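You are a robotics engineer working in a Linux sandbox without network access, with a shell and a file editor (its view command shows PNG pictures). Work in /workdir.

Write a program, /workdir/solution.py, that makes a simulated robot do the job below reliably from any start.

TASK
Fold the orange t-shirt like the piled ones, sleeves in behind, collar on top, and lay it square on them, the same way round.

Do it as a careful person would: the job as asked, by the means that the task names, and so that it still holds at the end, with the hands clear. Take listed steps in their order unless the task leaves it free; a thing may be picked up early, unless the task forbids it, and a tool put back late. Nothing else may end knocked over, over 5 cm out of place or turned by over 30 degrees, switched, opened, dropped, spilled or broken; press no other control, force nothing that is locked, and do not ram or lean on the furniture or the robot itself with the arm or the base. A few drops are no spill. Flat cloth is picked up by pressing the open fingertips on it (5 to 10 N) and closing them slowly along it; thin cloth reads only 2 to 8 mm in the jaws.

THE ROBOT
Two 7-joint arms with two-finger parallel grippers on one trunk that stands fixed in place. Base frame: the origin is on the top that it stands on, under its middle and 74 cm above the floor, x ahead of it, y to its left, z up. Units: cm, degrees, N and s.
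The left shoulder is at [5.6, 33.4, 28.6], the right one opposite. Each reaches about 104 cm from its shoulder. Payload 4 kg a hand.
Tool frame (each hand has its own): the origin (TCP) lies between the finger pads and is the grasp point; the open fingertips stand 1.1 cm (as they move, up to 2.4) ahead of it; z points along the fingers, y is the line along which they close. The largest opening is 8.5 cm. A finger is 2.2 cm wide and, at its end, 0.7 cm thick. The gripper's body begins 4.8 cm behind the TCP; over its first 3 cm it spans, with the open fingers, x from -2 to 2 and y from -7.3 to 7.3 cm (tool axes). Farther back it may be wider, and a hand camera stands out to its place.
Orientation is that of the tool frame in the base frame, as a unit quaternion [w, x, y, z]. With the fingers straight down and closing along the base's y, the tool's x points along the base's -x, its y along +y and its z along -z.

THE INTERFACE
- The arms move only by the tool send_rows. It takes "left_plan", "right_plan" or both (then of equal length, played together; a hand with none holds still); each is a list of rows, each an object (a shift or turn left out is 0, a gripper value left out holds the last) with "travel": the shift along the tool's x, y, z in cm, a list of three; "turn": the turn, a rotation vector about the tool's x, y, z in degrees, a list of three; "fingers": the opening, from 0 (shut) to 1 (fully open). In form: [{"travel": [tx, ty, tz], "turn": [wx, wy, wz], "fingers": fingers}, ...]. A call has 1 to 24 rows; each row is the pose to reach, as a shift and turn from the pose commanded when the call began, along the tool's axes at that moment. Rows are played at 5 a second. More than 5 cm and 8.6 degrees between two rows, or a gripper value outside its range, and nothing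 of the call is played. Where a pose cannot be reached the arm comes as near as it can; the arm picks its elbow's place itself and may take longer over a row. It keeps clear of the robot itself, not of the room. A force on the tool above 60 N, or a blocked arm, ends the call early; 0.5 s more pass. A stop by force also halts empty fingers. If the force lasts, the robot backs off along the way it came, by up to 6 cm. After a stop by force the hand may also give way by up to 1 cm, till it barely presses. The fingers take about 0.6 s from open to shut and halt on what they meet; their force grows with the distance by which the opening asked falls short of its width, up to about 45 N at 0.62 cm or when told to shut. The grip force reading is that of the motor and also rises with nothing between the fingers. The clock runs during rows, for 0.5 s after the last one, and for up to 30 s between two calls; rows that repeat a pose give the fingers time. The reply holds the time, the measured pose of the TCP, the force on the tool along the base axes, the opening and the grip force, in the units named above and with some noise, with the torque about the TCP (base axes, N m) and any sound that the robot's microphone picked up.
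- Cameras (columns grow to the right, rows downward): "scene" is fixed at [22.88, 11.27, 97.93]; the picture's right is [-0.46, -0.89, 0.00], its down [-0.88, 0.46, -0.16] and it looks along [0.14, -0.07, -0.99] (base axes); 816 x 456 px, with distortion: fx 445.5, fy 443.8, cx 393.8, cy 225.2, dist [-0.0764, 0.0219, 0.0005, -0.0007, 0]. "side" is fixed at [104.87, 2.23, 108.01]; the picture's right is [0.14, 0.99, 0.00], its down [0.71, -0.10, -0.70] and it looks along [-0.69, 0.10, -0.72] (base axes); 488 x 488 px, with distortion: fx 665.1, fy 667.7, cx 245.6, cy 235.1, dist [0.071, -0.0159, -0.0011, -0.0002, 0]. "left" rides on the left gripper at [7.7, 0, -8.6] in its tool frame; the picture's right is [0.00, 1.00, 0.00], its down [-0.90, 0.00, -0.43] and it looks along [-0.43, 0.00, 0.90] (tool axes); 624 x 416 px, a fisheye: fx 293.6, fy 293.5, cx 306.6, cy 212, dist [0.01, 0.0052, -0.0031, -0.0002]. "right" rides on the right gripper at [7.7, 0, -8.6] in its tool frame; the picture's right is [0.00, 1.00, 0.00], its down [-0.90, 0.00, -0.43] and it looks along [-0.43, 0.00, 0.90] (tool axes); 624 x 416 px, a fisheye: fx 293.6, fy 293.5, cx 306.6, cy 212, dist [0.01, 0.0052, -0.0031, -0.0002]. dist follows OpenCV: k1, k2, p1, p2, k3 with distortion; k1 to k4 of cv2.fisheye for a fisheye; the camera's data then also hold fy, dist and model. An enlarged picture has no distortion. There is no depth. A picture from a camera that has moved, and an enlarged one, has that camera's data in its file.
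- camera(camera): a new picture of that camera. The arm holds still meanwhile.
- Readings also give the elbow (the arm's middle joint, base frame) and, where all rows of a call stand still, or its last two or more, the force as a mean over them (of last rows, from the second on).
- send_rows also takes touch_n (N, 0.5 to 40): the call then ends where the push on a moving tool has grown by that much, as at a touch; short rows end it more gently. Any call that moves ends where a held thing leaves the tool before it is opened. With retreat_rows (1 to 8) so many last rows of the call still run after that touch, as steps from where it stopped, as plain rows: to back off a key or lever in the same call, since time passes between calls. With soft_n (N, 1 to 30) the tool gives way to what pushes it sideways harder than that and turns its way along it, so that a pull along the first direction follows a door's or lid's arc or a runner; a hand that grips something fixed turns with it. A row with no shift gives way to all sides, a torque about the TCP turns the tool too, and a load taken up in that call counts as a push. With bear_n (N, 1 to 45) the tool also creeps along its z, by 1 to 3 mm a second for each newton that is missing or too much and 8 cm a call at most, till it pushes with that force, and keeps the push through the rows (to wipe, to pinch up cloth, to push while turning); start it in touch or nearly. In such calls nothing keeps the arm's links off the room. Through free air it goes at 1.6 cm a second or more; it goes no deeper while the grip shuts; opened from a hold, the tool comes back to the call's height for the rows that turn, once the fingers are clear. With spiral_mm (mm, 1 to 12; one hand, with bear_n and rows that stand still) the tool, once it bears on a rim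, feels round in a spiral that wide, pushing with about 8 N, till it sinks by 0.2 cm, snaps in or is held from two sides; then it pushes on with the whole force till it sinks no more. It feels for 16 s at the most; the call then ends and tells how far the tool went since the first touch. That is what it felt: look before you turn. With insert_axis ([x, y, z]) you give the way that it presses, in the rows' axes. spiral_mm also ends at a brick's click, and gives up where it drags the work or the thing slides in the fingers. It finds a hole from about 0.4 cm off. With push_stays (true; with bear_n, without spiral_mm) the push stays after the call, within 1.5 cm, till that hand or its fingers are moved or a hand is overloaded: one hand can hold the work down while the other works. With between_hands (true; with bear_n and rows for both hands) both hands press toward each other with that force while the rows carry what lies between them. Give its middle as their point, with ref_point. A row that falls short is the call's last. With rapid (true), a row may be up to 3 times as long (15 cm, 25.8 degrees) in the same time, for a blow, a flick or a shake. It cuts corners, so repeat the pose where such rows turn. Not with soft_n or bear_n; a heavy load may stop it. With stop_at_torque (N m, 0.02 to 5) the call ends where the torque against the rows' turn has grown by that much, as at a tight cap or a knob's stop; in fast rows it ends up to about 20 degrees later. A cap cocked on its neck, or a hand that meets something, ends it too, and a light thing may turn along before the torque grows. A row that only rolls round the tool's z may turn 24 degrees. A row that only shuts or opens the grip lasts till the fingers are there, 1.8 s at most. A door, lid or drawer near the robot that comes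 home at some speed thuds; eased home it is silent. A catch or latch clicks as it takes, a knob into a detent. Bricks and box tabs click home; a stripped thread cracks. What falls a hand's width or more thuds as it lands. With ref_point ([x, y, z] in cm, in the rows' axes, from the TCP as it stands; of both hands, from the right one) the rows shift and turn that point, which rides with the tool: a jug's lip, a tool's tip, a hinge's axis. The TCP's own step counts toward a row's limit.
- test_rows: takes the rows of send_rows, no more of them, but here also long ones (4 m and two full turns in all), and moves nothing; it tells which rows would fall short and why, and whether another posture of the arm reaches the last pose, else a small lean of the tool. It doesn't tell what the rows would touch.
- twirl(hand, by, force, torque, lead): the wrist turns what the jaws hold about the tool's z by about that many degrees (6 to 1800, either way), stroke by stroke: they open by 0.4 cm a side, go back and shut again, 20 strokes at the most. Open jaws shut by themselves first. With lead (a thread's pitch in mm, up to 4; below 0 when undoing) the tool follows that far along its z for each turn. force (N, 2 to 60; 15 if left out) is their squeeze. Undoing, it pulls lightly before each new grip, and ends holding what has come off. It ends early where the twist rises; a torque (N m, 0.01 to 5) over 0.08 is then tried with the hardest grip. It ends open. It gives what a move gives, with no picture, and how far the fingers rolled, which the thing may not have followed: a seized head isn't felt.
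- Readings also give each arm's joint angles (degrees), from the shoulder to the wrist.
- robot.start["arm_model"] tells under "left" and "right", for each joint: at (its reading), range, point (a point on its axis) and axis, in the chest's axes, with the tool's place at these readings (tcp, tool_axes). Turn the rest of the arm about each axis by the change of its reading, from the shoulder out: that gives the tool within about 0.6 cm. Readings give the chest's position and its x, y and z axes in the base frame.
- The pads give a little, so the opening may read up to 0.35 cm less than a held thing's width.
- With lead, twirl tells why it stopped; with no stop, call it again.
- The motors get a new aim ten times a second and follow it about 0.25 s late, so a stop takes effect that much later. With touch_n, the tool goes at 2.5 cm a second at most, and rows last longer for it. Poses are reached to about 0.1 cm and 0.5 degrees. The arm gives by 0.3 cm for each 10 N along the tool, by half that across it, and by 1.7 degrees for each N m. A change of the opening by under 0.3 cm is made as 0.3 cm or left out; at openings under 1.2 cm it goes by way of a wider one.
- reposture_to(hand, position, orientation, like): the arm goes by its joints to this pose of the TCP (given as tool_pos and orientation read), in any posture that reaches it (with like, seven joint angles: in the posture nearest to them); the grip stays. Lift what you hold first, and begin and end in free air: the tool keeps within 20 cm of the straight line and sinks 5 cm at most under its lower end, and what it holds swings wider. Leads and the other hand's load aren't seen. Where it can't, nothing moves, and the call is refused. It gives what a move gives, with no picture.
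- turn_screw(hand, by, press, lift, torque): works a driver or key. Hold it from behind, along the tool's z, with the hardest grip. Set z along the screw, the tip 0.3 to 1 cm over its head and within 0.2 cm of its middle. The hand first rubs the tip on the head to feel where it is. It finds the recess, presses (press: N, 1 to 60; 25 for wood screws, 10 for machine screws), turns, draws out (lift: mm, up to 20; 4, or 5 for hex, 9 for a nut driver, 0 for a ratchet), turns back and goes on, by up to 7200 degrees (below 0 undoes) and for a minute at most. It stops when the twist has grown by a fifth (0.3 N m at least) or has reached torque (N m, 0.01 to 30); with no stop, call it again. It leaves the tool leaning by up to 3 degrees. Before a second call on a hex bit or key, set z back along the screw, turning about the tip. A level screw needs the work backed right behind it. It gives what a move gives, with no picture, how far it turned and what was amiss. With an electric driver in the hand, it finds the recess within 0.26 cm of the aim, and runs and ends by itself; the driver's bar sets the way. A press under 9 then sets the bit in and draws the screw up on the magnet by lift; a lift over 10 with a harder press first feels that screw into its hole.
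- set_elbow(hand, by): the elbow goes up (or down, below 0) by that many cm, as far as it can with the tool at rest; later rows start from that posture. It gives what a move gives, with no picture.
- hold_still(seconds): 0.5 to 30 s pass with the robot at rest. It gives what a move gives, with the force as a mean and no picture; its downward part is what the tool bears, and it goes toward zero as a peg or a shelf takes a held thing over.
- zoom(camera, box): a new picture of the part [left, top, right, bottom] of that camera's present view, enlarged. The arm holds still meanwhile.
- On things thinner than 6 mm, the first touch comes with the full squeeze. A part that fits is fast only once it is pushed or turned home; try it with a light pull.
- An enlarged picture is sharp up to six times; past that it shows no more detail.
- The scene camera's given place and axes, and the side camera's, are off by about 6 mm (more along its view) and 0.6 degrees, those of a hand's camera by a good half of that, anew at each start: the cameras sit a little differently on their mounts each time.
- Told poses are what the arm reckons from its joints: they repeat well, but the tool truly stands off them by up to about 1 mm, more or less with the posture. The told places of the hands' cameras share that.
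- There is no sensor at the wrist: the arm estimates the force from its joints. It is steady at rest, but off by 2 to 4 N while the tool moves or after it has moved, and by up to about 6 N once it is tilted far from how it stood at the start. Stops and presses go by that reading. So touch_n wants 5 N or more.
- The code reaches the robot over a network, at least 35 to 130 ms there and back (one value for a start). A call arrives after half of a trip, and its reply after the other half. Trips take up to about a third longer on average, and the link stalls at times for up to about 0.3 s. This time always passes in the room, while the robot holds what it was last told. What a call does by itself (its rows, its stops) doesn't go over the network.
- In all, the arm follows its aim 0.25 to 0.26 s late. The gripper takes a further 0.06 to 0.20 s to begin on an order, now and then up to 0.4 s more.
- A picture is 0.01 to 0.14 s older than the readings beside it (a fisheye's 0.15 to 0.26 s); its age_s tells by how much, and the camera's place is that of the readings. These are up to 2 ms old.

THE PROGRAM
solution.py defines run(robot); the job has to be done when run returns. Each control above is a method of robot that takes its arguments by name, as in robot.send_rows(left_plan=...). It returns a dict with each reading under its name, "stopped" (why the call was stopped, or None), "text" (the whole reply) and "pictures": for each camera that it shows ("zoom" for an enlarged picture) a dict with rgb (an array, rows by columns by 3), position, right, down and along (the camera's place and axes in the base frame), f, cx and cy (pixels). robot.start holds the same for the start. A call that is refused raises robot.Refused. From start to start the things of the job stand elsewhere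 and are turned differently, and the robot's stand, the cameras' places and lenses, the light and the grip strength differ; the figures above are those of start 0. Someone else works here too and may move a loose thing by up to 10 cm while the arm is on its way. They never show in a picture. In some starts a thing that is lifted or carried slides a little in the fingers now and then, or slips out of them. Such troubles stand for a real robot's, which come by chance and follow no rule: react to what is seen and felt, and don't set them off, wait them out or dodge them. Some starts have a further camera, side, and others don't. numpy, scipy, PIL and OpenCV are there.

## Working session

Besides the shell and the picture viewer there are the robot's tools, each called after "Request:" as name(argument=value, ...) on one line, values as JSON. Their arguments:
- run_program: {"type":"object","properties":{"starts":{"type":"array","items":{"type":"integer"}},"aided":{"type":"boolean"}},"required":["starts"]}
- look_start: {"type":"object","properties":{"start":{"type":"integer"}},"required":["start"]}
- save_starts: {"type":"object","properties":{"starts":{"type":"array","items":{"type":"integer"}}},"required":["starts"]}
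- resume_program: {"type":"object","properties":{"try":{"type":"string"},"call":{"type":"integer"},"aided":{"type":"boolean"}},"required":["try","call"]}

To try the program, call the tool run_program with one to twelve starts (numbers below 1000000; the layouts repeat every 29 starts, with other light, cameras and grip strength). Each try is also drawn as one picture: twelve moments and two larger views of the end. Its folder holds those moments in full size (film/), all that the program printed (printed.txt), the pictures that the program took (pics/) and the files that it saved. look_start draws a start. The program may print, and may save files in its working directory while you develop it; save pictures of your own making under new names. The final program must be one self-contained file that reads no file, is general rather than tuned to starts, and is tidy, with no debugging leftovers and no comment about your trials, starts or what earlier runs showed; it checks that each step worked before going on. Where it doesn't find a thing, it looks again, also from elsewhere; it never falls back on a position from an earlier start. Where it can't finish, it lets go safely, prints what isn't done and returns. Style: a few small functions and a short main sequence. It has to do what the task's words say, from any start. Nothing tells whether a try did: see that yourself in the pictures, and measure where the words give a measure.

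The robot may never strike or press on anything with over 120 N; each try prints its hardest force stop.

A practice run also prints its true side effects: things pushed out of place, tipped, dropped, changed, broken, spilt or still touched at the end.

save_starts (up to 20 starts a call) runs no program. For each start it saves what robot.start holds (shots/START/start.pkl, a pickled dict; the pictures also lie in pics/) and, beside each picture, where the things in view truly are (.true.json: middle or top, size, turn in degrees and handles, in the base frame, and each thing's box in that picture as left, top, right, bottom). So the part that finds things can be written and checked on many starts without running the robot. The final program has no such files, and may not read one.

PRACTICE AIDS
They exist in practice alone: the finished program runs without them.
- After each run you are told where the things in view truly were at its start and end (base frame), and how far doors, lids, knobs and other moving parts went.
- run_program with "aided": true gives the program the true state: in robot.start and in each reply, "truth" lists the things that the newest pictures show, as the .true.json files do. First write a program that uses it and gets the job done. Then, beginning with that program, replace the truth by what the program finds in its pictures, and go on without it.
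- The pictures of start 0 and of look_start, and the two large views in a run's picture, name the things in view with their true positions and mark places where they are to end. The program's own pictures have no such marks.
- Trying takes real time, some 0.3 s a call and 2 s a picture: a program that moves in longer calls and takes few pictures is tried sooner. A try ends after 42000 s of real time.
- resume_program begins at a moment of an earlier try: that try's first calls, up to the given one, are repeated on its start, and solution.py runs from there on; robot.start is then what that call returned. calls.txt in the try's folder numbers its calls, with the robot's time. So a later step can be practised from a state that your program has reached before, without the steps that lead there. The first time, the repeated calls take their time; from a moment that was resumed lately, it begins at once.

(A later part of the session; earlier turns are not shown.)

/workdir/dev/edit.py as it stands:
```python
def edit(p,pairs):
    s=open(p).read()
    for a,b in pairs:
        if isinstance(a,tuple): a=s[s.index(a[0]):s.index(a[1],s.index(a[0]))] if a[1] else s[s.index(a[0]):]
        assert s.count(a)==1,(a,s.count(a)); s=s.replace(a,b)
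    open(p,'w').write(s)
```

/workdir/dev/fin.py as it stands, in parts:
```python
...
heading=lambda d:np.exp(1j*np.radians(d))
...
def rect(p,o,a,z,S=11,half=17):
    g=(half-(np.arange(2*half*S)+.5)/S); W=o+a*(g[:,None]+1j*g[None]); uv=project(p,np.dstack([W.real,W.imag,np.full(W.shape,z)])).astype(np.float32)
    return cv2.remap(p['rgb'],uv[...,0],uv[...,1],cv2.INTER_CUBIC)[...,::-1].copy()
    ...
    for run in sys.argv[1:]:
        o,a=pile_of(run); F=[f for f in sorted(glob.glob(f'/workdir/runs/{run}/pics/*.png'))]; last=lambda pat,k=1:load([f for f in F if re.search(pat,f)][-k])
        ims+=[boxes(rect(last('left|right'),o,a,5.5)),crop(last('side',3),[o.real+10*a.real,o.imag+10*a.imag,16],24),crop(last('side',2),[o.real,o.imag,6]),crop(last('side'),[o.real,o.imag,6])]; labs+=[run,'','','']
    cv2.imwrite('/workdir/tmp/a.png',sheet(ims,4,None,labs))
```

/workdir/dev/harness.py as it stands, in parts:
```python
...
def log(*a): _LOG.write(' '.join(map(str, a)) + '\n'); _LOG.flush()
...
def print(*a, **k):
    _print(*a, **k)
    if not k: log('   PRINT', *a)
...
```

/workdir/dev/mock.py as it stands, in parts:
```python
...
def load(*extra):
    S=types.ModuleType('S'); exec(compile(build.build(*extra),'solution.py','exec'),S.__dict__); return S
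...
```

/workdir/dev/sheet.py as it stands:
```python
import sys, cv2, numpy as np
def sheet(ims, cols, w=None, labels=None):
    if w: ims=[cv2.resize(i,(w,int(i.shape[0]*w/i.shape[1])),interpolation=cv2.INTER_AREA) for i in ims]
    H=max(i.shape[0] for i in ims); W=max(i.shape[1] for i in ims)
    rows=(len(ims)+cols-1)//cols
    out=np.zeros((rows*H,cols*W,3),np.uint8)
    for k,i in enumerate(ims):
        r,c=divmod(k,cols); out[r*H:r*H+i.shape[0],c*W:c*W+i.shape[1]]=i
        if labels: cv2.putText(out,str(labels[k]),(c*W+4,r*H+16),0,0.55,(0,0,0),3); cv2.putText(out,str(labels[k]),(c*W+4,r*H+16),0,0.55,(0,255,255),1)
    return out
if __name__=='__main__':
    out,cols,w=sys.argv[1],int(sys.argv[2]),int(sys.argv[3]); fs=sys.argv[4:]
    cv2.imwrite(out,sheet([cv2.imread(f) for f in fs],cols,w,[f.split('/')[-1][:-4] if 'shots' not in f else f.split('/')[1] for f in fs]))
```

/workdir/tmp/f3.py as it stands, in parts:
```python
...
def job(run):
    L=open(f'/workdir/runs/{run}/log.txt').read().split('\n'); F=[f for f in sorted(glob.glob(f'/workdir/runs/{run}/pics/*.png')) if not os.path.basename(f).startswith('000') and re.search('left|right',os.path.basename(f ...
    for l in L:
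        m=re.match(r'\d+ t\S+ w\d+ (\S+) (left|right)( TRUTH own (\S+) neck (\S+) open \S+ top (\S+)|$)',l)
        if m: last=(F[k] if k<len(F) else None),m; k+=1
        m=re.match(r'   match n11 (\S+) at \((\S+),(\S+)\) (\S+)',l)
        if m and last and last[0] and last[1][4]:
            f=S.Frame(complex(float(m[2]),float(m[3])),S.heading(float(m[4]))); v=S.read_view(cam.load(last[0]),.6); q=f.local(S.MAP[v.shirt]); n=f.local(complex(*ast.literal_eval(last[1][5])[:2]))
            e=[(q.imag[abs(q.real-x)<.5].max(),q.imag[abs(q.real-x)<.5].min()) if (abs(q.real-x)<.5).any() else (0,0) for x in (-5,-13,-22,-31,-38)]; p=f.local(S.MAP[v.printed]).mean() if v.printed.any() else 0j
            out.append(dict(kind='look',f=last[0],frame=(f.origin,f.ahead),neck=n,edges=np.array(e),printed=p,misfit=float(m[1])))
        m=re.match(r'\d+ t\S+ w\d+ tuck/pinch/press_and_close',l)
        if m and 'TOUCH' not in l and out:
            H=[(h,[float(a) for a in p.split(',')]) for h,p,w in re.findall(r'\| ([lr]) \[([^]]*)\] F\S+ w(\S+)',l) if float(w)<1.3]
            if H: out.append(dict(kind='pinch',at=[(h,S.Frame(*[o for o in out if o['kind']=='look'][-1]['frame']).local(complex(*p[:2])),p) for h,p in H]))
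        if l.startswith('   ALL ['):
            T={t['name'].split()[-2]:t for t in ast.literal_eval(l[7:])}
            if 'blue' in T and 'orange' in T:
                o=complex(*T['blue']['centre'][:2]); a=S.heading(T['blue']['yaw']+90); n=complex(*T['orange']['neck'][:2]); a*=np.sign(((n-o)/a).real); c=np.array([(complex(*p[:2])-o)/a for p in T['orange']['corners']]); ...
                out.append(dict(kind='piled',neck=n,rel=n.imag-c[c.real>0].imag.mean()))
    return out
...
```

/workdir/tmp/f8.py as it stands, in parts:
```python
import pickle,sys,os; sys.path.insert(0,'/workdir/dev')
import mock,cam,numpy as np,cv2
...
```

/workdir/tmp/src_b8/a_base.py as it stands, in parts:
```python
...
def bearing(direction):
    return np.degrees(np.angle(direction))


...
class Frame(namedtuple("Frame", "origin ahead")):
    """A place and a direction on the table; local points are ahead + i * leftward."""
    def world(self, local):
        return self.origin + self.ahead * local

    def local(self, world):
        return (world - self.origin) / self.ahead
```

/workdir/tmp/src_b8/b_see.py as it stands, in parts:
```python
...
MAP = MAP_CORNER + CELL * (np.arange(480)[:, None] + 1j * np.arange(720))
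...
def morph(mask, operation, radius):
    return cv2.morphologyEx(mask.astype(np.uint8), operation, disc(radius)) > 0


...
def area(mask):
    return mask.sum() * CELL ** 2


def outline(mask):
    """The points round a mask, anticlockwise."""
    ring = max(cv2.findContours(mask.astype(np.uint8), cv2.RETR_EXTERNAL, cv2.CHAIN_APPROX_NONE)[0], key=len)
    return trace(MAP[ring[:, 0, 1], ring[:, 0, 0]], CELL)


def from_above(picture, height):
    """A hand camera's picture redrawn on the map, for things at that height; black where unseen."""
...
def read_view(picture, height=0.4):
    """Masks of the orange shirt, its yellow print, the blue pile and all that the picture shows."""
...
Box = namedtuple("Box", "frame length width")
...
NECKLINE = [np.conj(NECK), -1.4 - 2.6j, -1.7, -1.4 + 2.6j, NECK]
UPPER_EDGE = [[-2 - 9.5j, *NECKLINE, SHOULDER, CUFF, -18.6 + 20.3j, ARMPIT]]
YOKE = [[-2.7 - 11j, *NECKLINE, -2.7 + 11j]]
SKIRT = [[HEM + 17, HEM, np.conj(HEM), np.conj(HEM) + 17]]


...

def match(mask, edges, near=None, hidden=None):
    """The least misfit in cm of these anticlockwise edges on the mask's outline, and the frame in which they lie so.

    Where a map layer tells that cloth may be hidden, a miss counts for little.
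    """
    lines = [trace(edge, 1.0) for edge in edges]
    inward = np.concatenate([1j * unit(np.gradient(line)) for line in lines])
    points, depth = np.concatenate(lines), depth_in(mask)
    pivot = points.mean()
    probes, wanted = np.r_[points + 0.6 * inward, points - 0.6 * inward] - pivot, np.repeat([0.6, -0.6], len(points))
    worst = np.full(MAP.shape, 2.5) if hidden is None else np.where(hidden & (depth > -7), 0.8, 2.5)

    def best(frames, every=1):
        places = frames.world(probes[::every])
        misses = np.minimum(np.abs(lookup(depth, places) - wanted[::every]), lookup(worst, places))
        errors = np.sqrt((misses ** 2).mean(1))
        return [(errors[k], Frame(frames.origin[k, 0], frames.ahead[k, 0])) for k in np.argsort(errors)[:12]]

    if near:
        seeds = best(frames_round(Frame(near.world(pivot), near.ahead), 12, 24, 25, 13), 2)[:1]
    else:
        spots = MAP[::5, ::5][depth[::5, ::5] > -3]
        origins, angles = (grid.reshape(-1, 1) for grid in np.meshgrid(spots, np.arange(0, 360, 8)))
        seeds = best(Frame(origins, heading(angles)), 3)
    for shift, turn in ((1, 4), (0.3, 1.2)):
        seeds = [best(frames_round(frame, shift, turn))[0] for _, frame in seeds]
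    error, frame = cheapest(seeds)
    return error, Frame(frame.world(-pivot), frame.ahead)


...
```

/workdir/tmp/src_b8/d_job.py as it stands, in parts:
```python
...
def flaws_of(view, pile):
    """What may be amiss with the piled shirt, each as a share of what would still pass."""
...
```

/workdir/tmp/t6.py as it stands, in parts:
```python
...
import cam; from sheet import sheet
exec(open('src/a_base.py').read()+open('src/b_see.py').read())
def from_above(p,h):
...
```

```bash
cd /workdir; python3 - <<'E'
import sys; sys.path.insert(0,'/workdir/dev'); from edit import edit
edit('src/b_see.py',[("def match(mask, edges, near=None, hidden=None):","def match(mask, edges, near=None, hidden=None, within=12):"),("near.ahead), 12, 24, 25, 13), 2)[:1]","near.ahead), within, 24, 25, 13), 2)[:1]")])
E
sed -i 's/S.match(un(d\[.shirt.\]),t,f)/S.match(un(d["shirt"]),t,f,None,float(sys.argv[1]))/' tmp/f8.py; grep -n "def load" -A12 dev/mock.py | head -30; python3 tmp/f8.py 4.5
```

```text
12:def load(*extra):
13-    S=types.ModuleType('S'); exec(compile(build.build(*extra),'solution.py','exec'),S.__dict__); return S
14-def heap(k,seed):
15-    f='/workdir/tmp/heap_%s_%d.pkl'%(''.join(c for c in str(k) if c.isalnum()),seed)
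16-    if not os.path.exists(f):
17-        b=Bench(**k); b.posts=[]; b.c.flat(0,1,True); rng=np.random.default_rng(seed); g=-15+20.5j
18-        b.pinch({'left':P(g,0,rng.uniform(-40,40))}); y=b.p['left'][3]; j=lambda:complex(*rng.normal(size=2))*4
19-        b.go({'left':P(np.array([g-8j,-15,-15+j(),-15+j(),-15+j(),-15,-15+16j]),[30,58,45,33,22,14,1.5],y+np.array([0,1,2,3,3,3,3])*rng.uniform(-40,40))})
20-        b.go({'left':b.p['left']+P(0,np.array([0,10]),0)},3); b.wait(1); pickle.dump(b.c.x.copy(),open(f,'wb'))
21-    return pickle.load(open(f,'rb'))
22-def rect(S,top):
23-    ring=S.outline(top); ring=ring[(ring.real>S.MAP.real.min()+1)&(np.abs(ring.imag)<88)&(ring.real<98)]; best=None
24-    for a in heading(np.arange(-45,45,.5)):
yoke used: rms 0.94 max 4.0 | all rms 0.82  n>1: 26 n>2: 2  along 1.05 misfit 0.35 max 1.16| frame rms 1.16 89 147
    [('_start17', '071', 1.5, 0.48), ('_start17', '097', -1.1, 0.66), ('_start17', '116', -1.3, 0.68), ('_start17', '134', -1.6, 0.73), ('_start24', '091', -1.6, 0.5), ('_start25', '092', -1.5, 0.55), ('6_start9', '145', -1.5, 0.48), ('_start13', '092', -1.5, 0.58), ('_start13', '150', 1.6, 0.59), ('_start19', '120', 1.3, 0.7), ('8_start1', '113', 1.5, 0.65), ('_start16', '195', 1.7, 0.8), ('_start28', '094', -1.9, 0.6), ('start414', '169', -1.7, 0.73), ('start421', '112', 2.0, 0.56), ('start421', '291', 1.9, 0.75), ('start428', '214', -1.0, 0.54), ('start437', '137', -1.2, 0.56), ('start437', '253', -2.1, 0.61), ('start437', '271', -1.1, 0.57), ('start439', '135', -4.0, 0.83), ('start440', '095', -1.2, 0.54), ('start445', '111', 1.2, 0.63), ('start455', '112', 1.4, 0.54), ('start462', '153', -1.0, 0.58), ('start462', '171', -1.1, 0.55)]
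old8 used: rms 0.45 max 1.5 | all rms 0.45  n>1: 2 n>2: 0  along 1.18 misfit 0.24 max 0.69| frame rms 1.16 89 147
    [('_start15', '134', 1.5, 0.69), ('start439', '152', -1.0, 0.47)]
new7 used: rms 0.41 max 0.9 | all rms 0.39  n>1: 0 n>2: 0  along 0.96 misfit 0.14 max 0.46| frame rms 1.16 89 147
    []
new6 used: rms 0.39 max 0.9 | all rms 0.38  n>1: 0 n>2: 0  along 0.99 misfit 0.13 max 0.36| frame rms 1.16 89 147
    []
new8 used: rms 0.45 max 1.3 | all rms 0.44  n>1: 2 n>2: 0  along 0.95 misfit 0.15 max 0.50| frame rms 1.16 89 147
    [('_start16', '195', 1.0, 0.27), ('start439', '135', -1.3, 0.42)]
new7s used: rms 0.41 max 1.0 | all rms 0.39  n>1: 0 n>2: 0  along 1.03 misfit 0.14 max 0.46| frame rms 1.16 89 147
    []
```

```bash
cd /workdir; cat > tmp/f9.py <<'E'
"""where the fold ends up, from the true neck, against where it was pinched"""
import pickle,sys,os,numpy as np
R=pickle.load(open('/workdir/tmp/tucks.pkl','rb')); rows=[]; P=[]
for run,r in R.items():
    for k,o in enumerate(r):
        if o['kind']=='pinch' and len(o['at'])==2 and r[k-1]['kind']=='look' and k+1<len(r) and r[k+1]['kind']=='look':
            a,b=r[k-1],r[k+1]; z=max((z for h,z,_ in o['at']),key=lambda z:z.real); zh=min((z for h,z,_ in o['at']),key=lambda z:z.real); s=int(np.sign(z.imag)); c=0 if s>0 else 1
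            first=-s*a['edges'][2,1-c]>12.5
            rows.append([first,s*(z-a['neck']).imag,(z-a['neck']).real,*(s*(b['edges'][:2,c]-b['neck'].imag)),s*b['edges'][2,c],s*b['edges'][4,c],-s*(a['edges'][0,1-c]-a['neck'].imag),-s*(b['edges'][0,1-c]-b['neck'].imag)]); print(run[-12:],os.path.basename(a['f'])[:3],s,np.round(rows[-1],1).tolist())
        if o['kind']=='piled' and r[k-1]['kind']=='look':
            a=r[k-1]; P.append([a['neck'].imag-a['edges'][0].mean(),a['neck'].imag-a['edges'][2].mean(),o['rel'],o['neck'].imag])
rows=np.array(rows)
for f in (1,0):
    Q=rows[rows[:,0]==f]; A=np.c_[np.ones(len(Q)),Q[:,1]-8.2]; co=np.linalg.lstsq(A,Q[:,3],rcond=None)[0]
    print('first' if f else 'second',len(Q),'mean',np.round(Q.mean(0),1),'sd',np.round(Q.std(0),1),'fit',np.round(co,2),'resid',np.round((Q[:,3]-A@co).std(),2))
P=np.array(P); print(np.round(P.mean(0),2),np.round(P.std(0),2)); print(np.round(np.corrcoef(P.T),2)); print((P[:,2]-P[:,0]).std(),(P[:,3]-P[:,1]).std())
E
python3 tmp/f9.py
```

```text
016_start17 076 1 [1.0, 7.8, -4.0, 7.0, 7.0, 8.1, 8.6, 12.0, 14.0]
016_start17 097 -1 [0.0, 8.7, -2.6, 11.5, 9.5, 9.3, 9.6, 7.0, 7.5]
016_start17 116 -1 [0.0, 8.7, -3.1, 10.9, 9.1, 9.3, 10.0, 7.5, 7.6]
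016_start17 134 -1 [0.0, 7.9, -3.2, 9.2, 8.2, 9.1, 10.1, 7.6, 7.6]
016_start24 074 1 [1.0, 7.8, -4.1, 7.7, 7.6, 8.5, 8.9, 18.2, 19.0]
016_start24 091 -1 [0.0, 8.4, -3.8, 8.8, 8.4, 7.9, 9.1, 7.7, 7.9]
016_start25 073 1 [1.0, 8.0, -3.6, 8.0, 7.6, 8.1, 8.6, 16.7, 17.4]
016_start25 092 -1 [0.0, 8.1, -3.3, 8.0, 7.6, 7.9, 9.5, 8.0, 9.1]
016_start26 086 1 [1.0, 9.1, -4.0, 9.0, 8.4, 8.5, 9.0, 16.8, 17.6]
016_start26 104 -1 [0.0, 7.7, -3.5, 7.4, 6.8, 8.2, 9.5, 9.0, 9.4]
016_start9 127 1 [1.0, 7.9, -2.8, 7.7, 7.6, 8.2, 8.8, 18.2, 19.1]
016_start9 145 -1 [0.0, 9.1, -2.8, 9.6, 9.7, 9.4, 9.8, 7.7, 8.8]
017_start13 116 1 [1.0, 10.1, -3.9, 11.0, 10.7, 9.8, 9.5, 15.0, 17.5]
017_start13 133 -1 [0.0, 7.1, -2.7, 7.0, 7.3, 8.9, 9.4, 11.0, 11.0]
017_start19 081 1 [1.0, 9.3, -3.6, 10.3, 10.4, 9.3, 9.8, 15.6, 15.8]
017_start19 103 -1 [0.0, 7.1, -2.2, 7.2, 7.2, 8.9, 10.3, 10.3, 10.5]
017_start23 115 1 [1.0, 8.8, -2.9, 8.7, 8.4, 9.2, 9.3, 17.4, 17.9]
017_start23 132 -1 [0.0, 9.4, -2.9, 10.1, 10.1, 9.3, 9.7, 8.7, 9.2]
018_start1 074 1 [1.0, 9.5, -4.1, 10.4, 10.2, 9.5, 10.0, 15.5, 18.4]
018_start1 094 -1 [0.0, 7.5, -3.3, 6.6, 6.3, 8.7, 9.5, 10.4, 10.9]
018_start15 134 1 [1.0, 8.5, -3.7, 8.4, 8.4, 9.0, 8.9, 17.7, 16.6]
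018_start15 151 -1 [0.0, 8.8, -4.1, 14.7, 18.8, 14.7, 14.8, 8.4, 8.5]
018_start15 162 -1 [0.0, 8.4, -5.2, 14.5, 19.0, 14.9, 14.1, 8.5, 8.5]
018_start15 173 -1 [0.0, 8.1, -5.9, 10.7, 18.7, 15.1, 10.9, 8.5, 9.1]
018_start16 159 1 [1.0, 10.9, -3.7, 10.2, 10.1, 8.7, 9.5, 16.9, 17.2]
018_start16 177 -1 [0.0, 6.7, -2.5, 6.6, 6.7, 8.0, 9.6, 10.2, 10.5]
018_start28 073 1 [1.0, 6.6, -3.3, 7.1, 7.2, 9.3, 9.4, 19.5, 18.1]
018_start28 094 -1 [0.0, 9.0, -3.2, 8.6, 7.8, 7.7, 9.1, 7.1, 8.6]
019_start408 075 1 [1.0, 8.6, -3.6, 8.7, 8.7, 9.5, 9.7, 18.1, 18.1]
019_start408 094 -1 [0.0, 8.6, -3.1, 8.8, 8.5, 9.2, 9.5, 8.7, 9.6]
019_start414 152 1 [1.0, 6.0, -1.9, 6.8, 5.2, 7.3, 10.2, 17.7, 18.3]
019_start414 169 -1 [0.0, 9.6, -2.8, 10.0, 9.3, 9.0, 9.4, 6.8, 6.9]
019_start417 074 1 [1.0, 8.7, -3.5, 8.4, 8.3, 9.2, 9.2, 19.5, 20.3]
019_start417 094 -1 [0.0, 9.4, -2.7, 8.9, 9.0, 8.9, 10.1, 8.4, 9.1]
019_start420 076 1 [1.0, 9.1, -3.9, 8.7, 8.2, 9.3, 9.6, 12.9, 14.0]
019_start420 094 -1 [0.0, 9.4, -3.3, 10.0, 9.5, 9.6, 9.8, 8.7, 9.3]
019_start421 076 1 [1.0, 9.4, -4.0, 10.8, 10.3, 9.7, 9.7, 17.3, 18.4]
019_start421 094 -1 [0.0, 8.3, -3.0, 7.2, 7.3, 8.6, 8.9, 10.8, 11.3]
019_start421 258 1 [1.0, 8.9, -3.8, 10.3, 10.0, 9.3, 10.2, 16.8, 17.7]
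019_start421 275 -1 [0.0, 7.2, -2.4, 6.5, 6.9, 8.8, 9.3, 10.3, 10.8]
019_start428 197 1 [1.0, 7.9, -2.9, 8.0, 8.0, 8.3, 9.2, 18.9, 18.8]
019_start428 214 -1 [0.0, 8.5, -3.3, 8.3, 8.3, 8.9, 9.0, 8.0, 8.6]
021_start437 120 1 [1.0, 7.5, -2.7, 7.6, 6.9, 8.2, 9.4, 19.5, 19.8]
021_start437 137 -1 [0.0, 9.9, -2.8, 10.3, 9.3, 8.6, 9.5, 7.6, 8.1]
021_start437 236 1 [1.0, 7.9, -3.1, 7.2, 6.9, 8.9, 9.0, 20.7, 21.2]
021_start437 253 -1 [0.0, 10.2, -3.2, 10.5, 10.2, 9.3, 9.5, 7.2, 8.0]
021_start439 118 1 [1.0, 4.7, -3.1, 4.8, 4.5, 6.0, 9.5, 20.6, 19.5]
021_start439 135 -1 [0.0, 9.5, -2.4, 10.3, 9.9, 8.9, 9.1, 4.8, 5.2]
021_start439 231 1 [1.0, 10.0, -3.5, 9.4, 10.2, 8.3, 9.3, 14.1, 13.0]
021_start439 248 -1 [0.0, 5.4, -2.5, 5.8, 6.4, 7.5, 8.9, 9.4, 8.8]
021_start440 077 1 [1.0, 8.1, -3.6, 7.9, 7.6, 8.6, 9.2, 17.3, 18.4]
021_start440 095 -1 [0.0, 9.2, -2.9, 10.0, 10.0, 8.8, 9.8, 7.9, 8.2]
021_start440 233 1 [1.0, 9.0, -3.4, 8.6, 8.4, 8.8, 9.2, 18.6, 19.3]
021_start440 250 -1 [0.0, 8.6, -2.6, 9.6, 9.8, 9.6, 9.7, 8.6, 8.5]
021_start445 075 1 [1.0, 8.3, -4.3, 9.8, 9.5, 9.6, 11.7, 18.6, 19.6]
021_start445 093 -1 [0.0, 8.0, -2.9, 7.3, 7.6, 8.9, 10.4, 9.8, 9.9]
021_start445 235 1 [1.0, 8.9, -4.3, 10.7, 10.4, 10.7, 10.2, 15.5, 17.6]
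021_start445 252 -1 [0.0, 8.8, -3.9, 8.8, 9.0, 9.5, 10.0, 10.7, 11.0]
021_start455 076 1 [1.0, 9.7, -3.6, 10.3, 10.2, 9.7, 9.8, 17.5, 18.2]
021_start455 095 -1 [0.0, 7.9, -2.9, 7.6, 7.1, 8.7, 10.2, 10.3, 11.2]
021_start455 276 1 [1.0, 9.3, -4.4, 9.0, 8.5, 7.6, 9.2, 17.2, 18.2]
021_start455 293 -1 [0.0, 7.8, -2.6, 8.5, 8.0, 8.1, 9.4, 9.0, 9.5]
021_start462 136 1 [1.0, 7.0, -3.2, 7.7, 7.5, 9.1, 9.4, 20.3, 19.8]
021_start462 153 -1 [0.0, 10.1, -3.9, 11.5, 11.3, 8.5, 9.3, 7.7, 7.6]
first 30 mean [ 1.   8.4 -3.6  8.7  8.4  8.8  9.5 17.3 18. ] sd [0.  1.2 0.5 1.4 1.5 0.9 0.6 2.1 1.8] fit [8.42 1.01] resid 0.69
second 34 mean [ 0.   8.4 -3.2  9.2  9.4  9.3  9.9  8.6  9. ] sd [0.  1.  0.8 2.  3.2 1.8 1.2 1.4 1.4] fit [8.84 1.28] resid 1.56
[-0.14 -0.36 -0.22 -0.16] [1.28 1.21 1.35 1.54]
[[1.   0.9  0.85 0.77]
 [0.9  1.   0.79 0.72]
 [0.85 0.79 1.   0.85]
 [0.77 0.72 0.85 1.  ]]
0.7179885436120186 1.0703186036062542
```

```bash
cd /workdir; grep -h "^   ALL" runs/021_start455/log.txt | head -1 | cut -c1-2500; python3 - <<'E'
import glob,ast,numpy as np
R=[]
for d in sorted(glob.glob('/workdir/runs/0[12][0-9]_start*/log.txt')):
    if d.split('/')[-2]<'016': continue
    for l in open(d):
        if l.startswith('   ALL ['):
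            T={t['name'].split()[-2]:t for t in ast.literal_eval(l[7:])}
            if 'orange' in T: o=T['orange']; R.append([*o['size'],o['top_z']] if 'size' in o else None); print(d.split('/')[-2],o.get('size'),T.get('blue',{}).get('size'))
E
```

```text
   ALL [{'name': 'orange t-shirt', 'centre': [32.9, 24.0, 5.7], 'corners': [[22.3, 14.1, 4.7], [41.4, 13.5, 5.4], [44.0, 31.1, 6.1], [22.4, 34.7, 4.5]], 'top_z': 8.5, 'own_corners': [[24.8, 18.8, 4.3], [28.3, 28.9, 4.4], [26.4, 23.0, 6.5], [26.1, 22.4, 5.3]], 'lies_open': 0.31, 'neck': [21.0, 27.9, 4.3]}, {'name': 'folded blue t-shirt', 'centre': [31.0, 23.7, 3.1], 'size': [18.9, 22.9, 2.1], 'yaw': 84.0, 'tilt': 0, 'foot_top_z': [2.1, 4.2]}, {'name': 'folded green t-shirt', 'centre': [30.9, 24.2, 1.0], 'size': [18.9, 22.9, 2.1], 'yaw': 84.0, 'tilt': 0, 'foot_top_z': [-0.2, 2.2]}]
016_start17 None [18.9, 22.9, 2.1]
016_start24 None [18.9, 22.9, 2.1]
016_start25 None [18.9, 22.9, 2.1]
016_start26 None [18.9, 22.9, 2.1]
016_start9 None [18.9, 22.9, 2.1]
017_start13 None [18.9, 22.9, 2.1]
017_start19 None [18.9, 22.9, 2.1]
017_start23 None [18.9, 22.9, 2.1]
018_start1 None [18.9, 22.9, 2.1]
018_start28 None [18.9, 22.9, 2.1]
019_start414 None [18.9, 22.9, 2.1]
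019_start417 None [18.9, 22.9, 2.1]
019_start420 None [18.9, 22.9, 2.1]
019_start421 None [18.9, 22.9, 2.1]
019_start428 None [18.9, 22.9, 2.1]
021_start437 None [18.9, 22.9, 2.1]
021_start437 None [18.9, 22.9, 2.1]
021_start439 None [18.9, 22.9, 2.1]
021_start439 None [18.9, 22.9, 2.1]
021_start440 None [18.9, 22.9, 2.1]
021_start440 None [18.9, 22.9, 2.1]
021_start445 None [18.9, 22.9, 2.1]
021_start445 None [18.9, 22.9, 2.1]
021_start455 None [18.9, 22.9, 2.1]
021_start455 None [18.9, 22.9, 2.1]
021_start462 None [18.9, 22.9, 2.1]
```

```bash
cd /workdir; ls -d tmp/src_b*; grep -n "TAPER\|^FOLD" tmp/src_b*/d_job.py | cut -c1-190; ls runs | head -70 | tr '\n' ' '; ls dev tmp | tr '\n' ' ' | cut -c1-3000
```

```text
tmp/src_b3
tmp/src_b4
tmp/src_b5
tmp/src_b6
tmp/src_b7
tmp/src_b8
tmp/src_b3/d_job.py:7:FOLD, STRIP = 8.4, 9.2  # how far from its middle the shirt is pinched to tuck a side under, and where that fold ends up
tmp/src_b4/d_job.py:7:FOLD, STRIP = 8.3, 9.1  # how far from its middle the shirt is pinched to tuck a side under, and where that fold ends up
tmp/src_b4/d_job.py:454:            for end, fold in zip(ends, (FOLD - TAPER, FOLD + TAPER))]
tmp/src_b4/d_job.py:462:STROKE, TAPER = 1, 0.4
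tmp/src_b5/d_job.py:5:FOLD, TAPER = 8.6, 0.4  # a side is lifted that far from the middle: a little less at the collar, more at the hem
tmp/src_b5/d_job.py:507:            for end, fold in zip(ends, (FOLD - TAPER, FOLD + TAPER))]
tmp/src_b6/d_job.py:5:FOLD, TAPER = 8.6, 0.4  # a side is lifted that far from the middle: a little less at the collar, more at the hem
tmp/src_b6/d_job.py:535:            for end, fold in zip(ends, (FOLD - TAPER, FOLD + TAPER))]
tmp/src_b7/d_job.py:5:FOLD, TAPER = 8.6, 0.4  # a side is lifted that far from the middle: a little less at the collar, more at the hem
tmp/src_b7/d_job.py:553:            for end, fold in zip(ends, (FOLD - TAPER, FOLD + TAPER))]
tmp/src_b8/d_job.py:5:FOLD, TAPER = 8.6, 0.4  # a side is lifted that far from the middle: a little less at the collar, more at the hem
tmp/src_b8/d_job.py:577:            for end, fold in zip(ends, (FOLD - TAPER, FOLD + TAPER))]
003_start9 004_start9 005_start0 005_start1 005_start12 005_start17 005_start2 005_start21 005_start26 005_start3 005_start4 005_start5 005_start6 005_start7 006_start3 006_start4 008_start125 008_start154 008_start38 008_start67 008_start9 008_start96 009_start9 010_start38 011_start290 011_start291 011_start292 011_start294 011_start297 011_start299 011_start301 011_start302 011_start307 011_start308 011_start310 011_start312 012_start10 012_start12 012_start20 012_start24 012_start5 012_start9 013_start10 013_start12 013_start20 013_start24 013_start5 013_start9 014_start12 014_start13 014_start18 014_start25 014_start3 014_start6 015_start12 015_start13 015_start18 015_start25 015_start3 015_start6 016_start13 016_start17 016_start24 016_start25 016_start26 016_start9 017_start0 017_start13 017_start15 017_start16 dev: base0.py base1.py bench.py brief.py build.py cam.py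 cloth.py e1.py e2.py e3.py e4.py edit.py fin.py harness.py ideal.py ids.py ik.py jit.py kin.py lg.py mock.py mock0.py mock1.py q.py replay.py rows.py sheet.py stories.py story.py strips.py tops.py variants.py world.py  tmp: a.png b.png b1.py b2.py b3.py b4.py bg.sh built.py c1.py c2.py c3.py c4.py d_job_A.py e.py f1.py f2.py f3.py f4.py f5.py f6.py f7.py f8.py f9.py film0.pkl film1.pkl film10.pkl film11.pkl film12.pkl film13.pkl film14.pkl film15.pkl film16.pkl film17.pkl film18.pkl film19.pkl film2.pkl film20.pkl film21.pkl film22.pkl film23.pkl film24.pkl film25.pkl film26.pkl film27.pkl film28.pkl film3.pkl film4.pkl film5.pkl film6.pkl film7.pkl film8.pkl film9.pkl heap.pkl heap_B10h19_0.pkl heap_B10h19_1.pkl heap_B10h19_2.pkl heap_B10h19_3.pkl heap_B13_1.pkl heap_B13_3.pkl heap_B14h20kindgridMUS04MUT09_1.pkl heap_B14h20kindgridMUS04MUT09_3.pkl heap_B22_0.pkl heap_B22_2.pkl heap_B7_0.pkl heap_B7_2.pkl heap_B8h255kindgrid_0.pkl heap_B8h255kindgrid_2.pkl ik2.py k1.py k10.py k2.py k2.txt k3.py k4.py k5.py k6.py k7.py k8.py k9.py log.txt looks.pkl looks2.pkl m0.txt m1.py m1.txt m2.py m2.txt m3.py m4.py m5.py m6.py mock0.png mock1.png mock10.png mock11.png mock12.png mock16.png mock17.png mock2.png mock20.png mock21.png mock24.png mock25.png mock26.png mock3.png mock4.png mock5.png mock6.png mock7.png mock9.png mock_all.txt n1.py n2.py necks.pkl p1.py p2.py p3.py pinches.pkl rows_013_start10.pkl rows_013_start12.pkl rows_013_start20.pkl rows_013_start24.pkl rows_013_start5.pkl rows_013_start9.pkl rows_014_start12.pkl rows_014_start13.pkl rows_014_start18.pkl rows_014_start25.pkl rows_014_start3.pkl rows_014_start6.pkl s.png s10.png s12.png s13.png s18.png s20.png s24.png s25.png s3.png s5.png s6.png s9.png sol_b3.py sq.py src_b3 src_b4 src_b5 src_b6 src_b7 src_b8 st10.png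 st12.png st20.png st24.png st5.png st9.png story.png strip4_B10h19.pkl strip4_B10h19y7690.pkl strip4_B10h19y796.pkl strip4_B13.pkl strip4_B13y796.pkl strip4_B14h20kindgridMUS04MUT09.pkl strip4_B14h20kindgridMUS04MUT09y7690.pkl strip4_B14h20kindgridMUS04MUT09y796.pkl strip4_B20h19.pkl strip4_B20h19y7690.pkl strip4_B22.pkl strip4_B22y796.pkl strip4_B5h17.pkl strip4_B5h17y7690.pkl strip4_B7.pkl strip4_B7y796.pkl strip4_B8h255kindgrid.pkl strip4_B8h255kindgridy796.pkl strip_B10h19.pkl strip_B10h19y077.pkl strip_B10h19y084.pkl strip_B13.pkl strip_B13y077.pkl strip_B13y084.pkl strip_B14h20kindgridMUS04MUT09.pkl strip_B14h20kindgridMUS04MUT09y077.pkl strip_B14h20kindgridMUS04MUT09y084.pkl strip_B22.pkl strip_B22y077.pkl strip_B22y084.pkl strip_B7.pkl strip_B7y077.pkl strip_B7y084.pkl strip_B8h255kindgrid.pkl strip_B8h255kindgridy077.pkl strip_B8h255kindgridy084.pkl t1.py t10.py t11.py t12.py t13.py t2.py t3.py t4.py t5.py t6.py t7.py t8.py t9.py tables.pkl tucks.pkl v.py z.py 
```

```bash
cd /workdir; cat > tmp/f10.py <<'E'
"""all piled results, enlarged with local contrast; pickles the views"""
import sys,glob,os,re,ast,pickle; sys.path.insert(0,'/workdir/dev')
from fin import *
out=[]
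for d in sorted(glob.glob('/workdir/runs/0[12][0-9]_start*')):
    run=os.path.basename(d)
    if run<'016' or not os.path.exists(d+'/log.txt'): continue
    L=open(d+'/log.txt').read().split('\n'); F=[f for f in sorted(glob.glob(d+'/pics/*.png')) if not os.path.basename(f).startswith('000') and re.search('left|right',os.path.basename(f))]; k=0; T=None
    for l in L:
        m=re.match(r'\d+ t\S+ w\d+ (\S+) (left|right)( TRUTH own (\S+) neck (\S+) open \S+ top (\S+)|$)',l)
        if m: last=F[k] if k<len(F) else None,m; k+=1
        m=re.match(r'   pile True \((\S+),(\S+)\) (\S+) (\S+) x (\S+)',l)
        if m: est=[float(a) for a in m.groups()]
        if l.startswith('   ALL ['): T={t['name'].split()[-2]:t for t in ast.literal_eval(l[7:])}
        if l.startswith('   flaws') and T and 'blue' in T:
            f,m=last; out.append(dict(run=run,f=f,est=est,T=T,neck=ast.literal_eval(m[5]),own=ast.literal_eval(m[4]),flaws=l))
pickle.dump(out,open('/workdir/tmp/piled.pkl','wb')); print(len(out))
ims=[];labs=[]
for o in out:
    b=o['T']['blue']; c=complex(*b['centre'][:2]); a=heading(b['yaw']+90); a*=np.sign((heading(o['est'][2])/a).real)
    im=rect(load(o['f']),c,a,5.5,11,14); lab=cv2.cvtColor(im,cv2.COLOR_BGR2LAB); lab[...,0]=cv2.createCLAHE(4,(4,4)).apply(lab[...,0]); ims.append(cv2.cvtColor(lab,cv2.COLOR_LAB2BGR)); labs.append(o['run'].replace('start','')+' '+os.path.basename(o['f'])[:3])
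cv2.imwrite('/workdir/tmp/a.png',sheet(ims,6,None,labs))
E
python3 tmp/f10.py
```

```text
25
```

View /workdir/tmp/a.png

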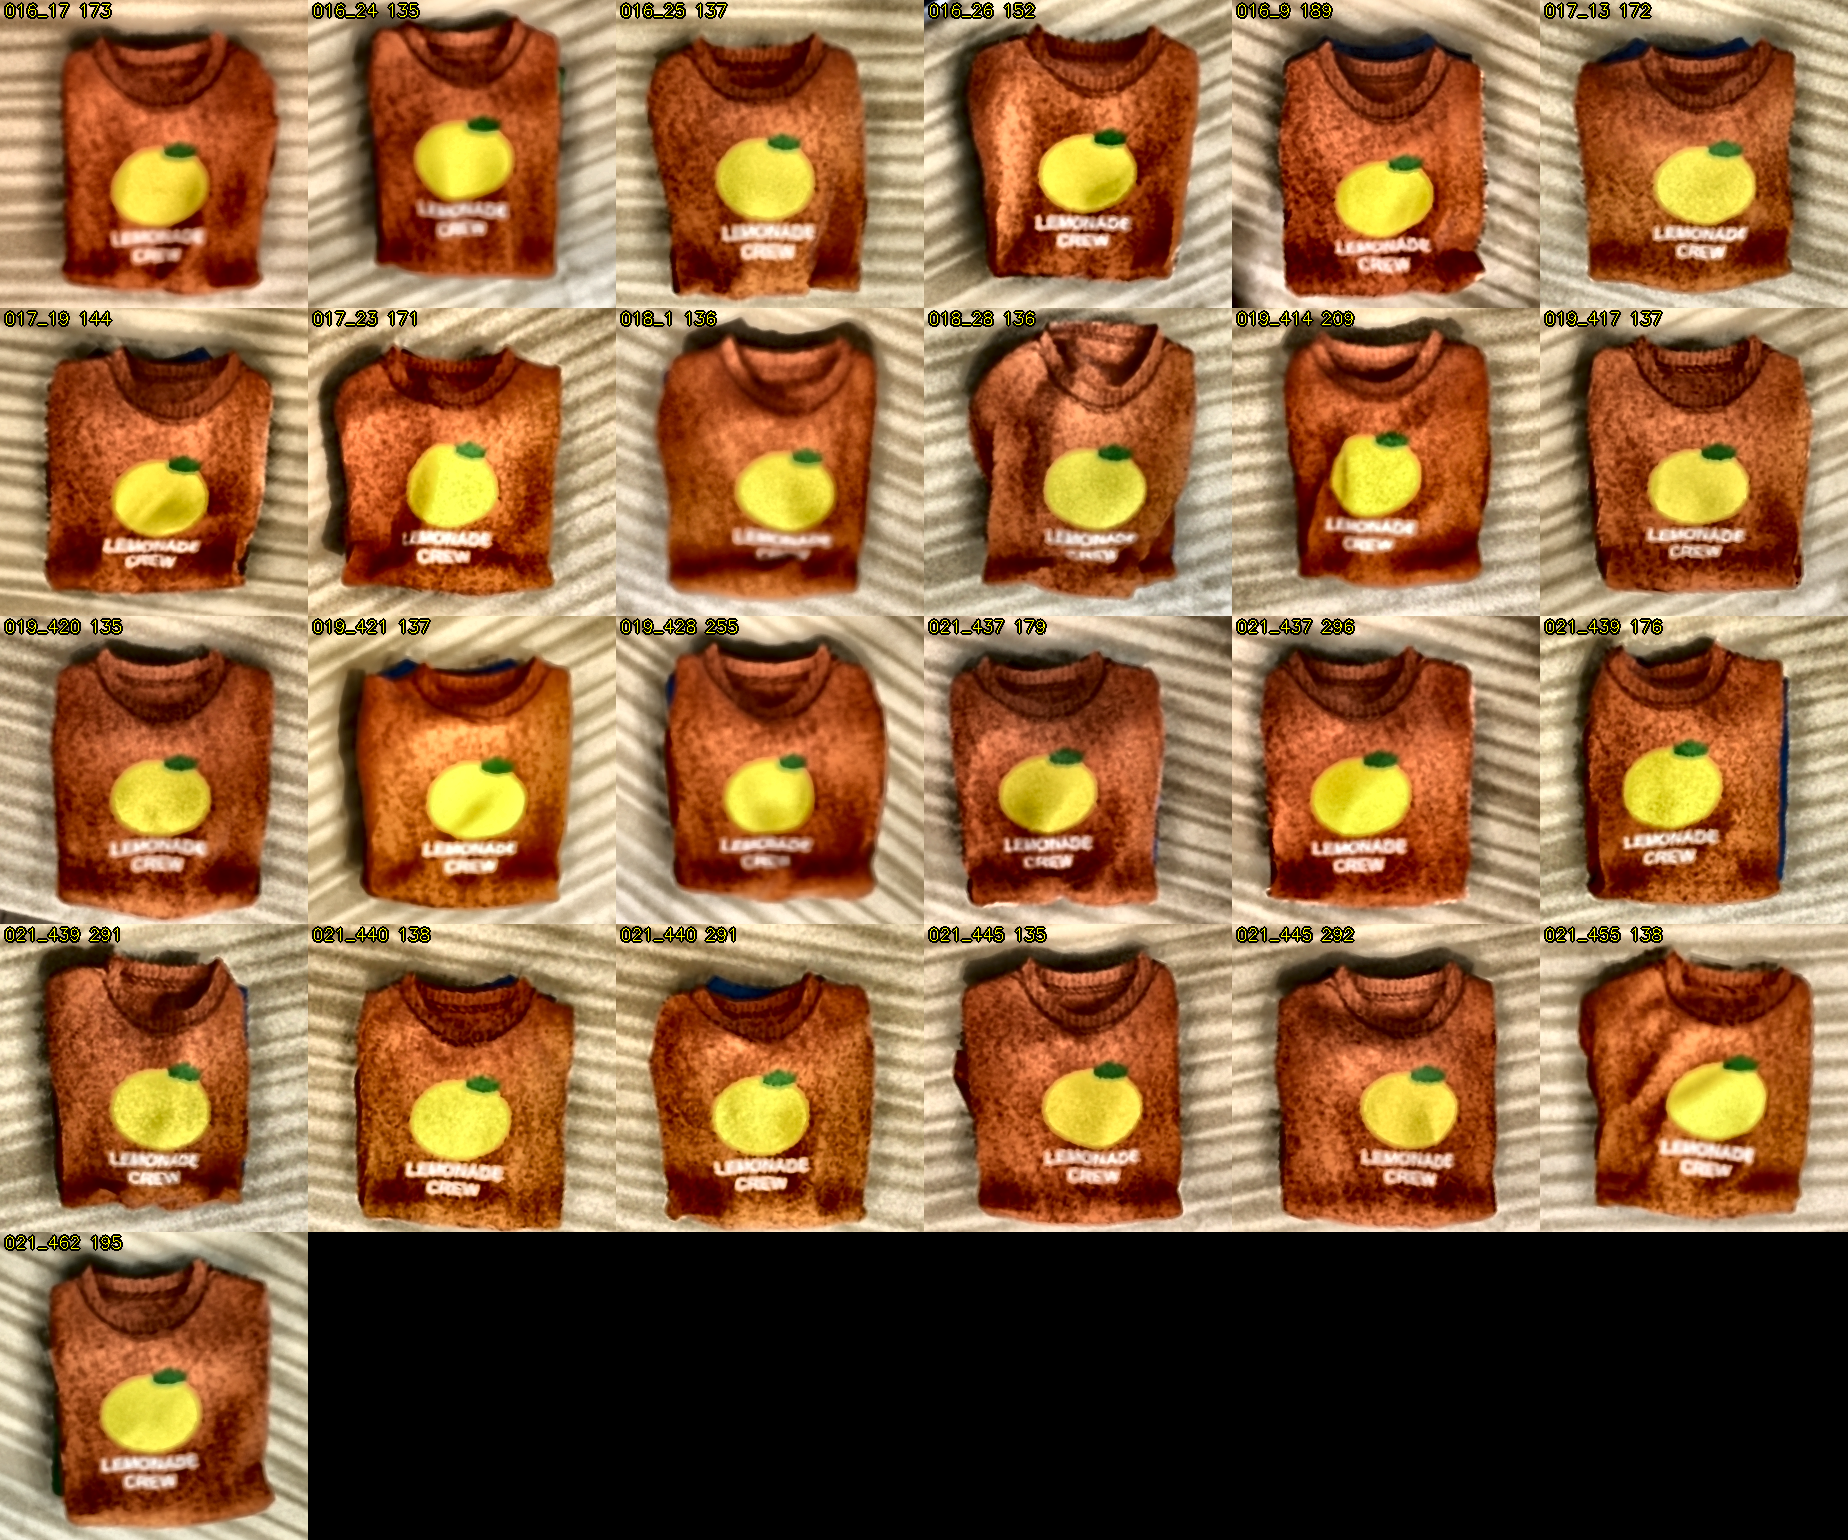

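```bash
cd /workdir; python3 - <<'E'
import sys; sys.path.insert(0,'/workdir/dev'); from edit import edit
edit('src/b_see.py',[("YOKE = [[-2.7 - 11j, *NECKLINE, -2.7 + 11j]]\n","YOKE = [[-2.7 - 11j, *NECKLINE, -2.7 + 11j]]\nCOLLAR = [[-0.7 - 6.4j, -5.1j, -0.9 - 3j, -1.25, -0.9 + 3j, 5.1j, -0.7 + 6.4j]]\n")])
E
cat > tmp/f11.py <<'E'
import pickle,sys,os; sys.path.insert(0,'/workdir/dev')
import mock,cam,numpy as np,cv2
S=mock.load(); D=pickle.load(open('/workdir/tmp/piled.pkl','rb')); E=[]
for o in D:
    x,y,a,l,w=o['est']; pile=S.Box(S.Frame(complex(x,y),S.heading(a)),l,w); v=S.read_view(cam.load(o['f']),S.PILE_TOP+1)
    e,g=S.match(v.shirt,S.COLLAR,S.Frame(pile.frame.world(l/2),pile.frame.ahead),within=4.5); n=pile.frame.local(g.origin); t=pile.frame.local(complex(*o['neck'][:2]))
    ring=pile.frame.local(S.outline(v.shirt)); mid=(ring.imag.max()+ring.imag.min())/2; p=pile.frame.local(S.MAP[v.printed]).mean()
    c=np.array([pile.frame.local(complex(*q[:2])) for q in o['T']['orange']['corners']]); tm=(c.imag.max()+c.imag.min())/2
    E.append(n.imag-t.imag); print('%-14s misfit %.2f neck %4.1f %4.1f true %4.1f %4.1f | own %4.1f true %4.1f | turn %3.0f print %4.1f'%(o['run'],e,n.real,n.imag,t.real,t.imag,n.imag-mid,t.imag-tm,S.bearing(g.ahead/pile.frame.ahead),p.imag),*['%.2f'%x for x in S.flaws_of(v,pile).values()])
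print(np.mean(E),np.std(E))
E
python3 tmp/f11.py; sed -i "s/^T={'yoke.*/T={'collar':S.COLLAR,/" tmp/f8.py; python3 tmp/f8.py 4.5 | head -2
```

```text
016_start17    misfit 0.12 neck 11.6  0.4 true 10.4  0.8 | own  1.1 true  0.2 | turn   3 print  0.0 0.40 0.49 0.56 0.57 0.01 0.00
016_start24    misfit 0.13 neck 12.0  0.6 true 10.2  0.8 | own  0.4 true  0.4 | turn   2 print -0.0 0.33 0.58 0.53 0.46 0.00 0.12
016_start25    misfit 0.16 neck 11.4  0.5 true 10.7 -0.1 | own -0.3 true -0.3 | turn   1 print -0.0 0.46 0.26 0.55 0.50 0.01 0.47
016_start26    misfit 0.12 neck 11.6 -2.4 true 10.1 -2.3 | own -1.4 true -1.1 | turn  -2 print -1.3 0.81 0.78 0.66 0.73 0.54 0.05
016_start9     misfit 0.19 neck 10.1 -0.1 true  8.4 -0.2 | own -0.3 true -0.2 | turn  -3 print  0.0 0.69 0.41 0.26 0.48 0.01 0.08
017_start13    misfit 0.13 neck 10.2 -1.7 true  8.6 -2.4 | own -1.9 true -1.8 | turn   2 print -1.6 0.48 0.57 0.65 0.62 0.66 0.00
017_start19    misfit 0.13 neck 10.5 -2.5 true  9.0 -2.8 | own -1.7 true -0.9 | turn  -3 print -1.0 0.65 0.64 0.65 0.56 0.39 0.00
017_start23    misfit 0.13 neck 10.7  0.6 true  9.4  0.5 | own -0.6 true -0.0 | turn  -1 print  0.4 0.81 0.66 0.64 0.56 0.18 0.00
018_start1     misfit 0.12 neck 12.0 -2.1 true 10.4 -3.0 | own -1.6 true -1.2 | turn  -1 print -2.3 0.45 0.50 0.61 0.62 0.91 0.00
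018_start28    misfit 0.63 neck 13.7 -2.3 true 12.9 -1.7 | own -2.2 true -1.2 | turn  -3 print -1.5 0.71 0.95 0.81 0.79 0.59 0.00
019_start414   misfit 0.12 neck 12.0  0.5 true 10.2  0.8 | own  0.6 true  0.7 | turn   0 print  1.0 0.18 0.19 0.48 0.57 0.41 0.00
019_start417   misfit 0.11 neck 11.6  0.1 true 10.0  0.4 | own  0.2 true -0.1 | turn   1 print -0.3 0.30 0.51 0.40 0.49 0.11 0.00
019_start420   misfit 0.12 neck 11.8 -0.2 true 10.5  0.1 | own  0.2 true  0.5 | turn  -0 print -0.2 0.66 0.75 0.35 0.55 0.10 0.00
019_start421   misfit 0.13 neck 10.5 -1.9 true  9.1 -2.0 | own -1.7 true -1.2 | turn   1 print -1.6 0.40 0.19 0.41 0.50 0.66 0.00
019_start428   misfit 0.15 neck 11.5 -0.1 true  9.6 -0.2 | own  0.4 true -0.0 | turn  -3 print  0.0 0.54 0.63 0.38 0.63 0.01 0.07
021_start437   misfit 0.14 neck 11.0  2.7 true 10.0  2.0 | own  1.5 true  1.4 | turn   5 print  1.8 0.67 0.37 0.44 0.56 0.72 0.90
021_start437   misfit 0.11 neck 11.6  2.1 true 10.4  1.4 | own  1.2 true  1.3 | turn   1 print  1.3 0.54 0.42 0.35 0.48 0.53 0.34
021_start439   misfit 0.23 neck 11.7  2.6 true 10.2  2.6 | own  1.8 true  2.3 | turn   5 print  1.6 0.53 0.45 0.27 0.43 0.65 0.10
021_start439   misfit 0.35 neck 11.9 -1.5 true 11.0 -1.0 | own -1.9 true -1.9 | turn  -4 print -1.0 0.33 0.32 0.45 0.52 0.39 0.15
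021_start440   misfit 0.10 neck 10.5 -0.4 true  9.9 -0.3 | own -0.3 true  0.0 | turn  -4 print  0.2 0.56 0.36 0.65 0.60 0.10 0.05
021_start440   misfit 0.25 neck  9.9  1.5 true  9.0  1.6 | own  0.7 true  0.8 | turn   5 print  0.8 0.56 0.48 0.65 0.61 0.33 0.00
021_start445   misfit 0.11 neck 11.7 -0.6 true 10.7 -1.1 | own -1.6 true -1.7 | turn   3 print -1.4 0.68 0.69 0.58 0.63 0.58 0.15
021_start445   misfit 0.11 neck 11.2 -1.0 true 10.2 -1.1 | own -1.0 true -1.0 | turn   2 print -2.2 0.58 0.45 0.32 0.43 0.89 0.17
021_start455   misfit 0.18 neck 11.2 -3.5 true 10.6 -3.3 | own -3.2 true -3.4 | turn  -8 print -2.4 0.56 0.89 0.80 0.70 0.96 0.22
021_start462   misfit 0.11 neck 11.6  0.7 true 10.4  0.3 | own  1.3 true  1.2 | turn   1 print  0.2 0.57 0.64 0.36 0.45 0.10 0.32
0.08747359688975537 0.4122829634999505
collar used: rms 0.39 max 0.8 | all rms 0.37  n>1: 0 n>2: 0  along 1.02 misfit 0.13 max 0.45| frame rms 1.16 89 147
    []
```

```bash
cd /workdir; cat > tmp/f12.py <<'E'
import pickle,sys,os; sys.path.insert(0,'/workdir/dev')
import mock,cam,numpy as np,cv2
from sheet import sheet
S=mock.load(); D=pickle.load(open('/workdir/tmp/piled.pkl','rb')); ims=[];labs=[]
for o in D:
    p=cam.load(o['f']); v=S.read_view(p,S.PILE_TOP+1)
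    if S.area(v.blue)<9: continue
    im=S.from_above(p,5.2)[...,::-1].copy(); cs=cv2.findContours(v.blue.astype(np.uint8),cv2.RETR_EXTERNAL,cv2.CHAIN_APPROX_NONE)[0]; cv2.drawContours(im,cs,-1,(0,255,0),1)
    c=np.argwhere(v.shirt).mean(0).astype(int); im=np.pad(im,((200,200),(200,200),(0,0)))[c[0]:c[0]+400,c[1]:c[1]+400][::-1,::-1].copy(); ims.append(im); labs.append('%s %.0f near %.0f'%(o['run'],S.area(v.blue),S.area(v.blue&S.morph(v.shirt,cv2.MORPH_DILATE,4))))
cv2.imwrite('/workdir/tmp/a.png',sheet(ims,4,None,labs))
E
python3 tmp/f12.py
```

```text
(no output)
```

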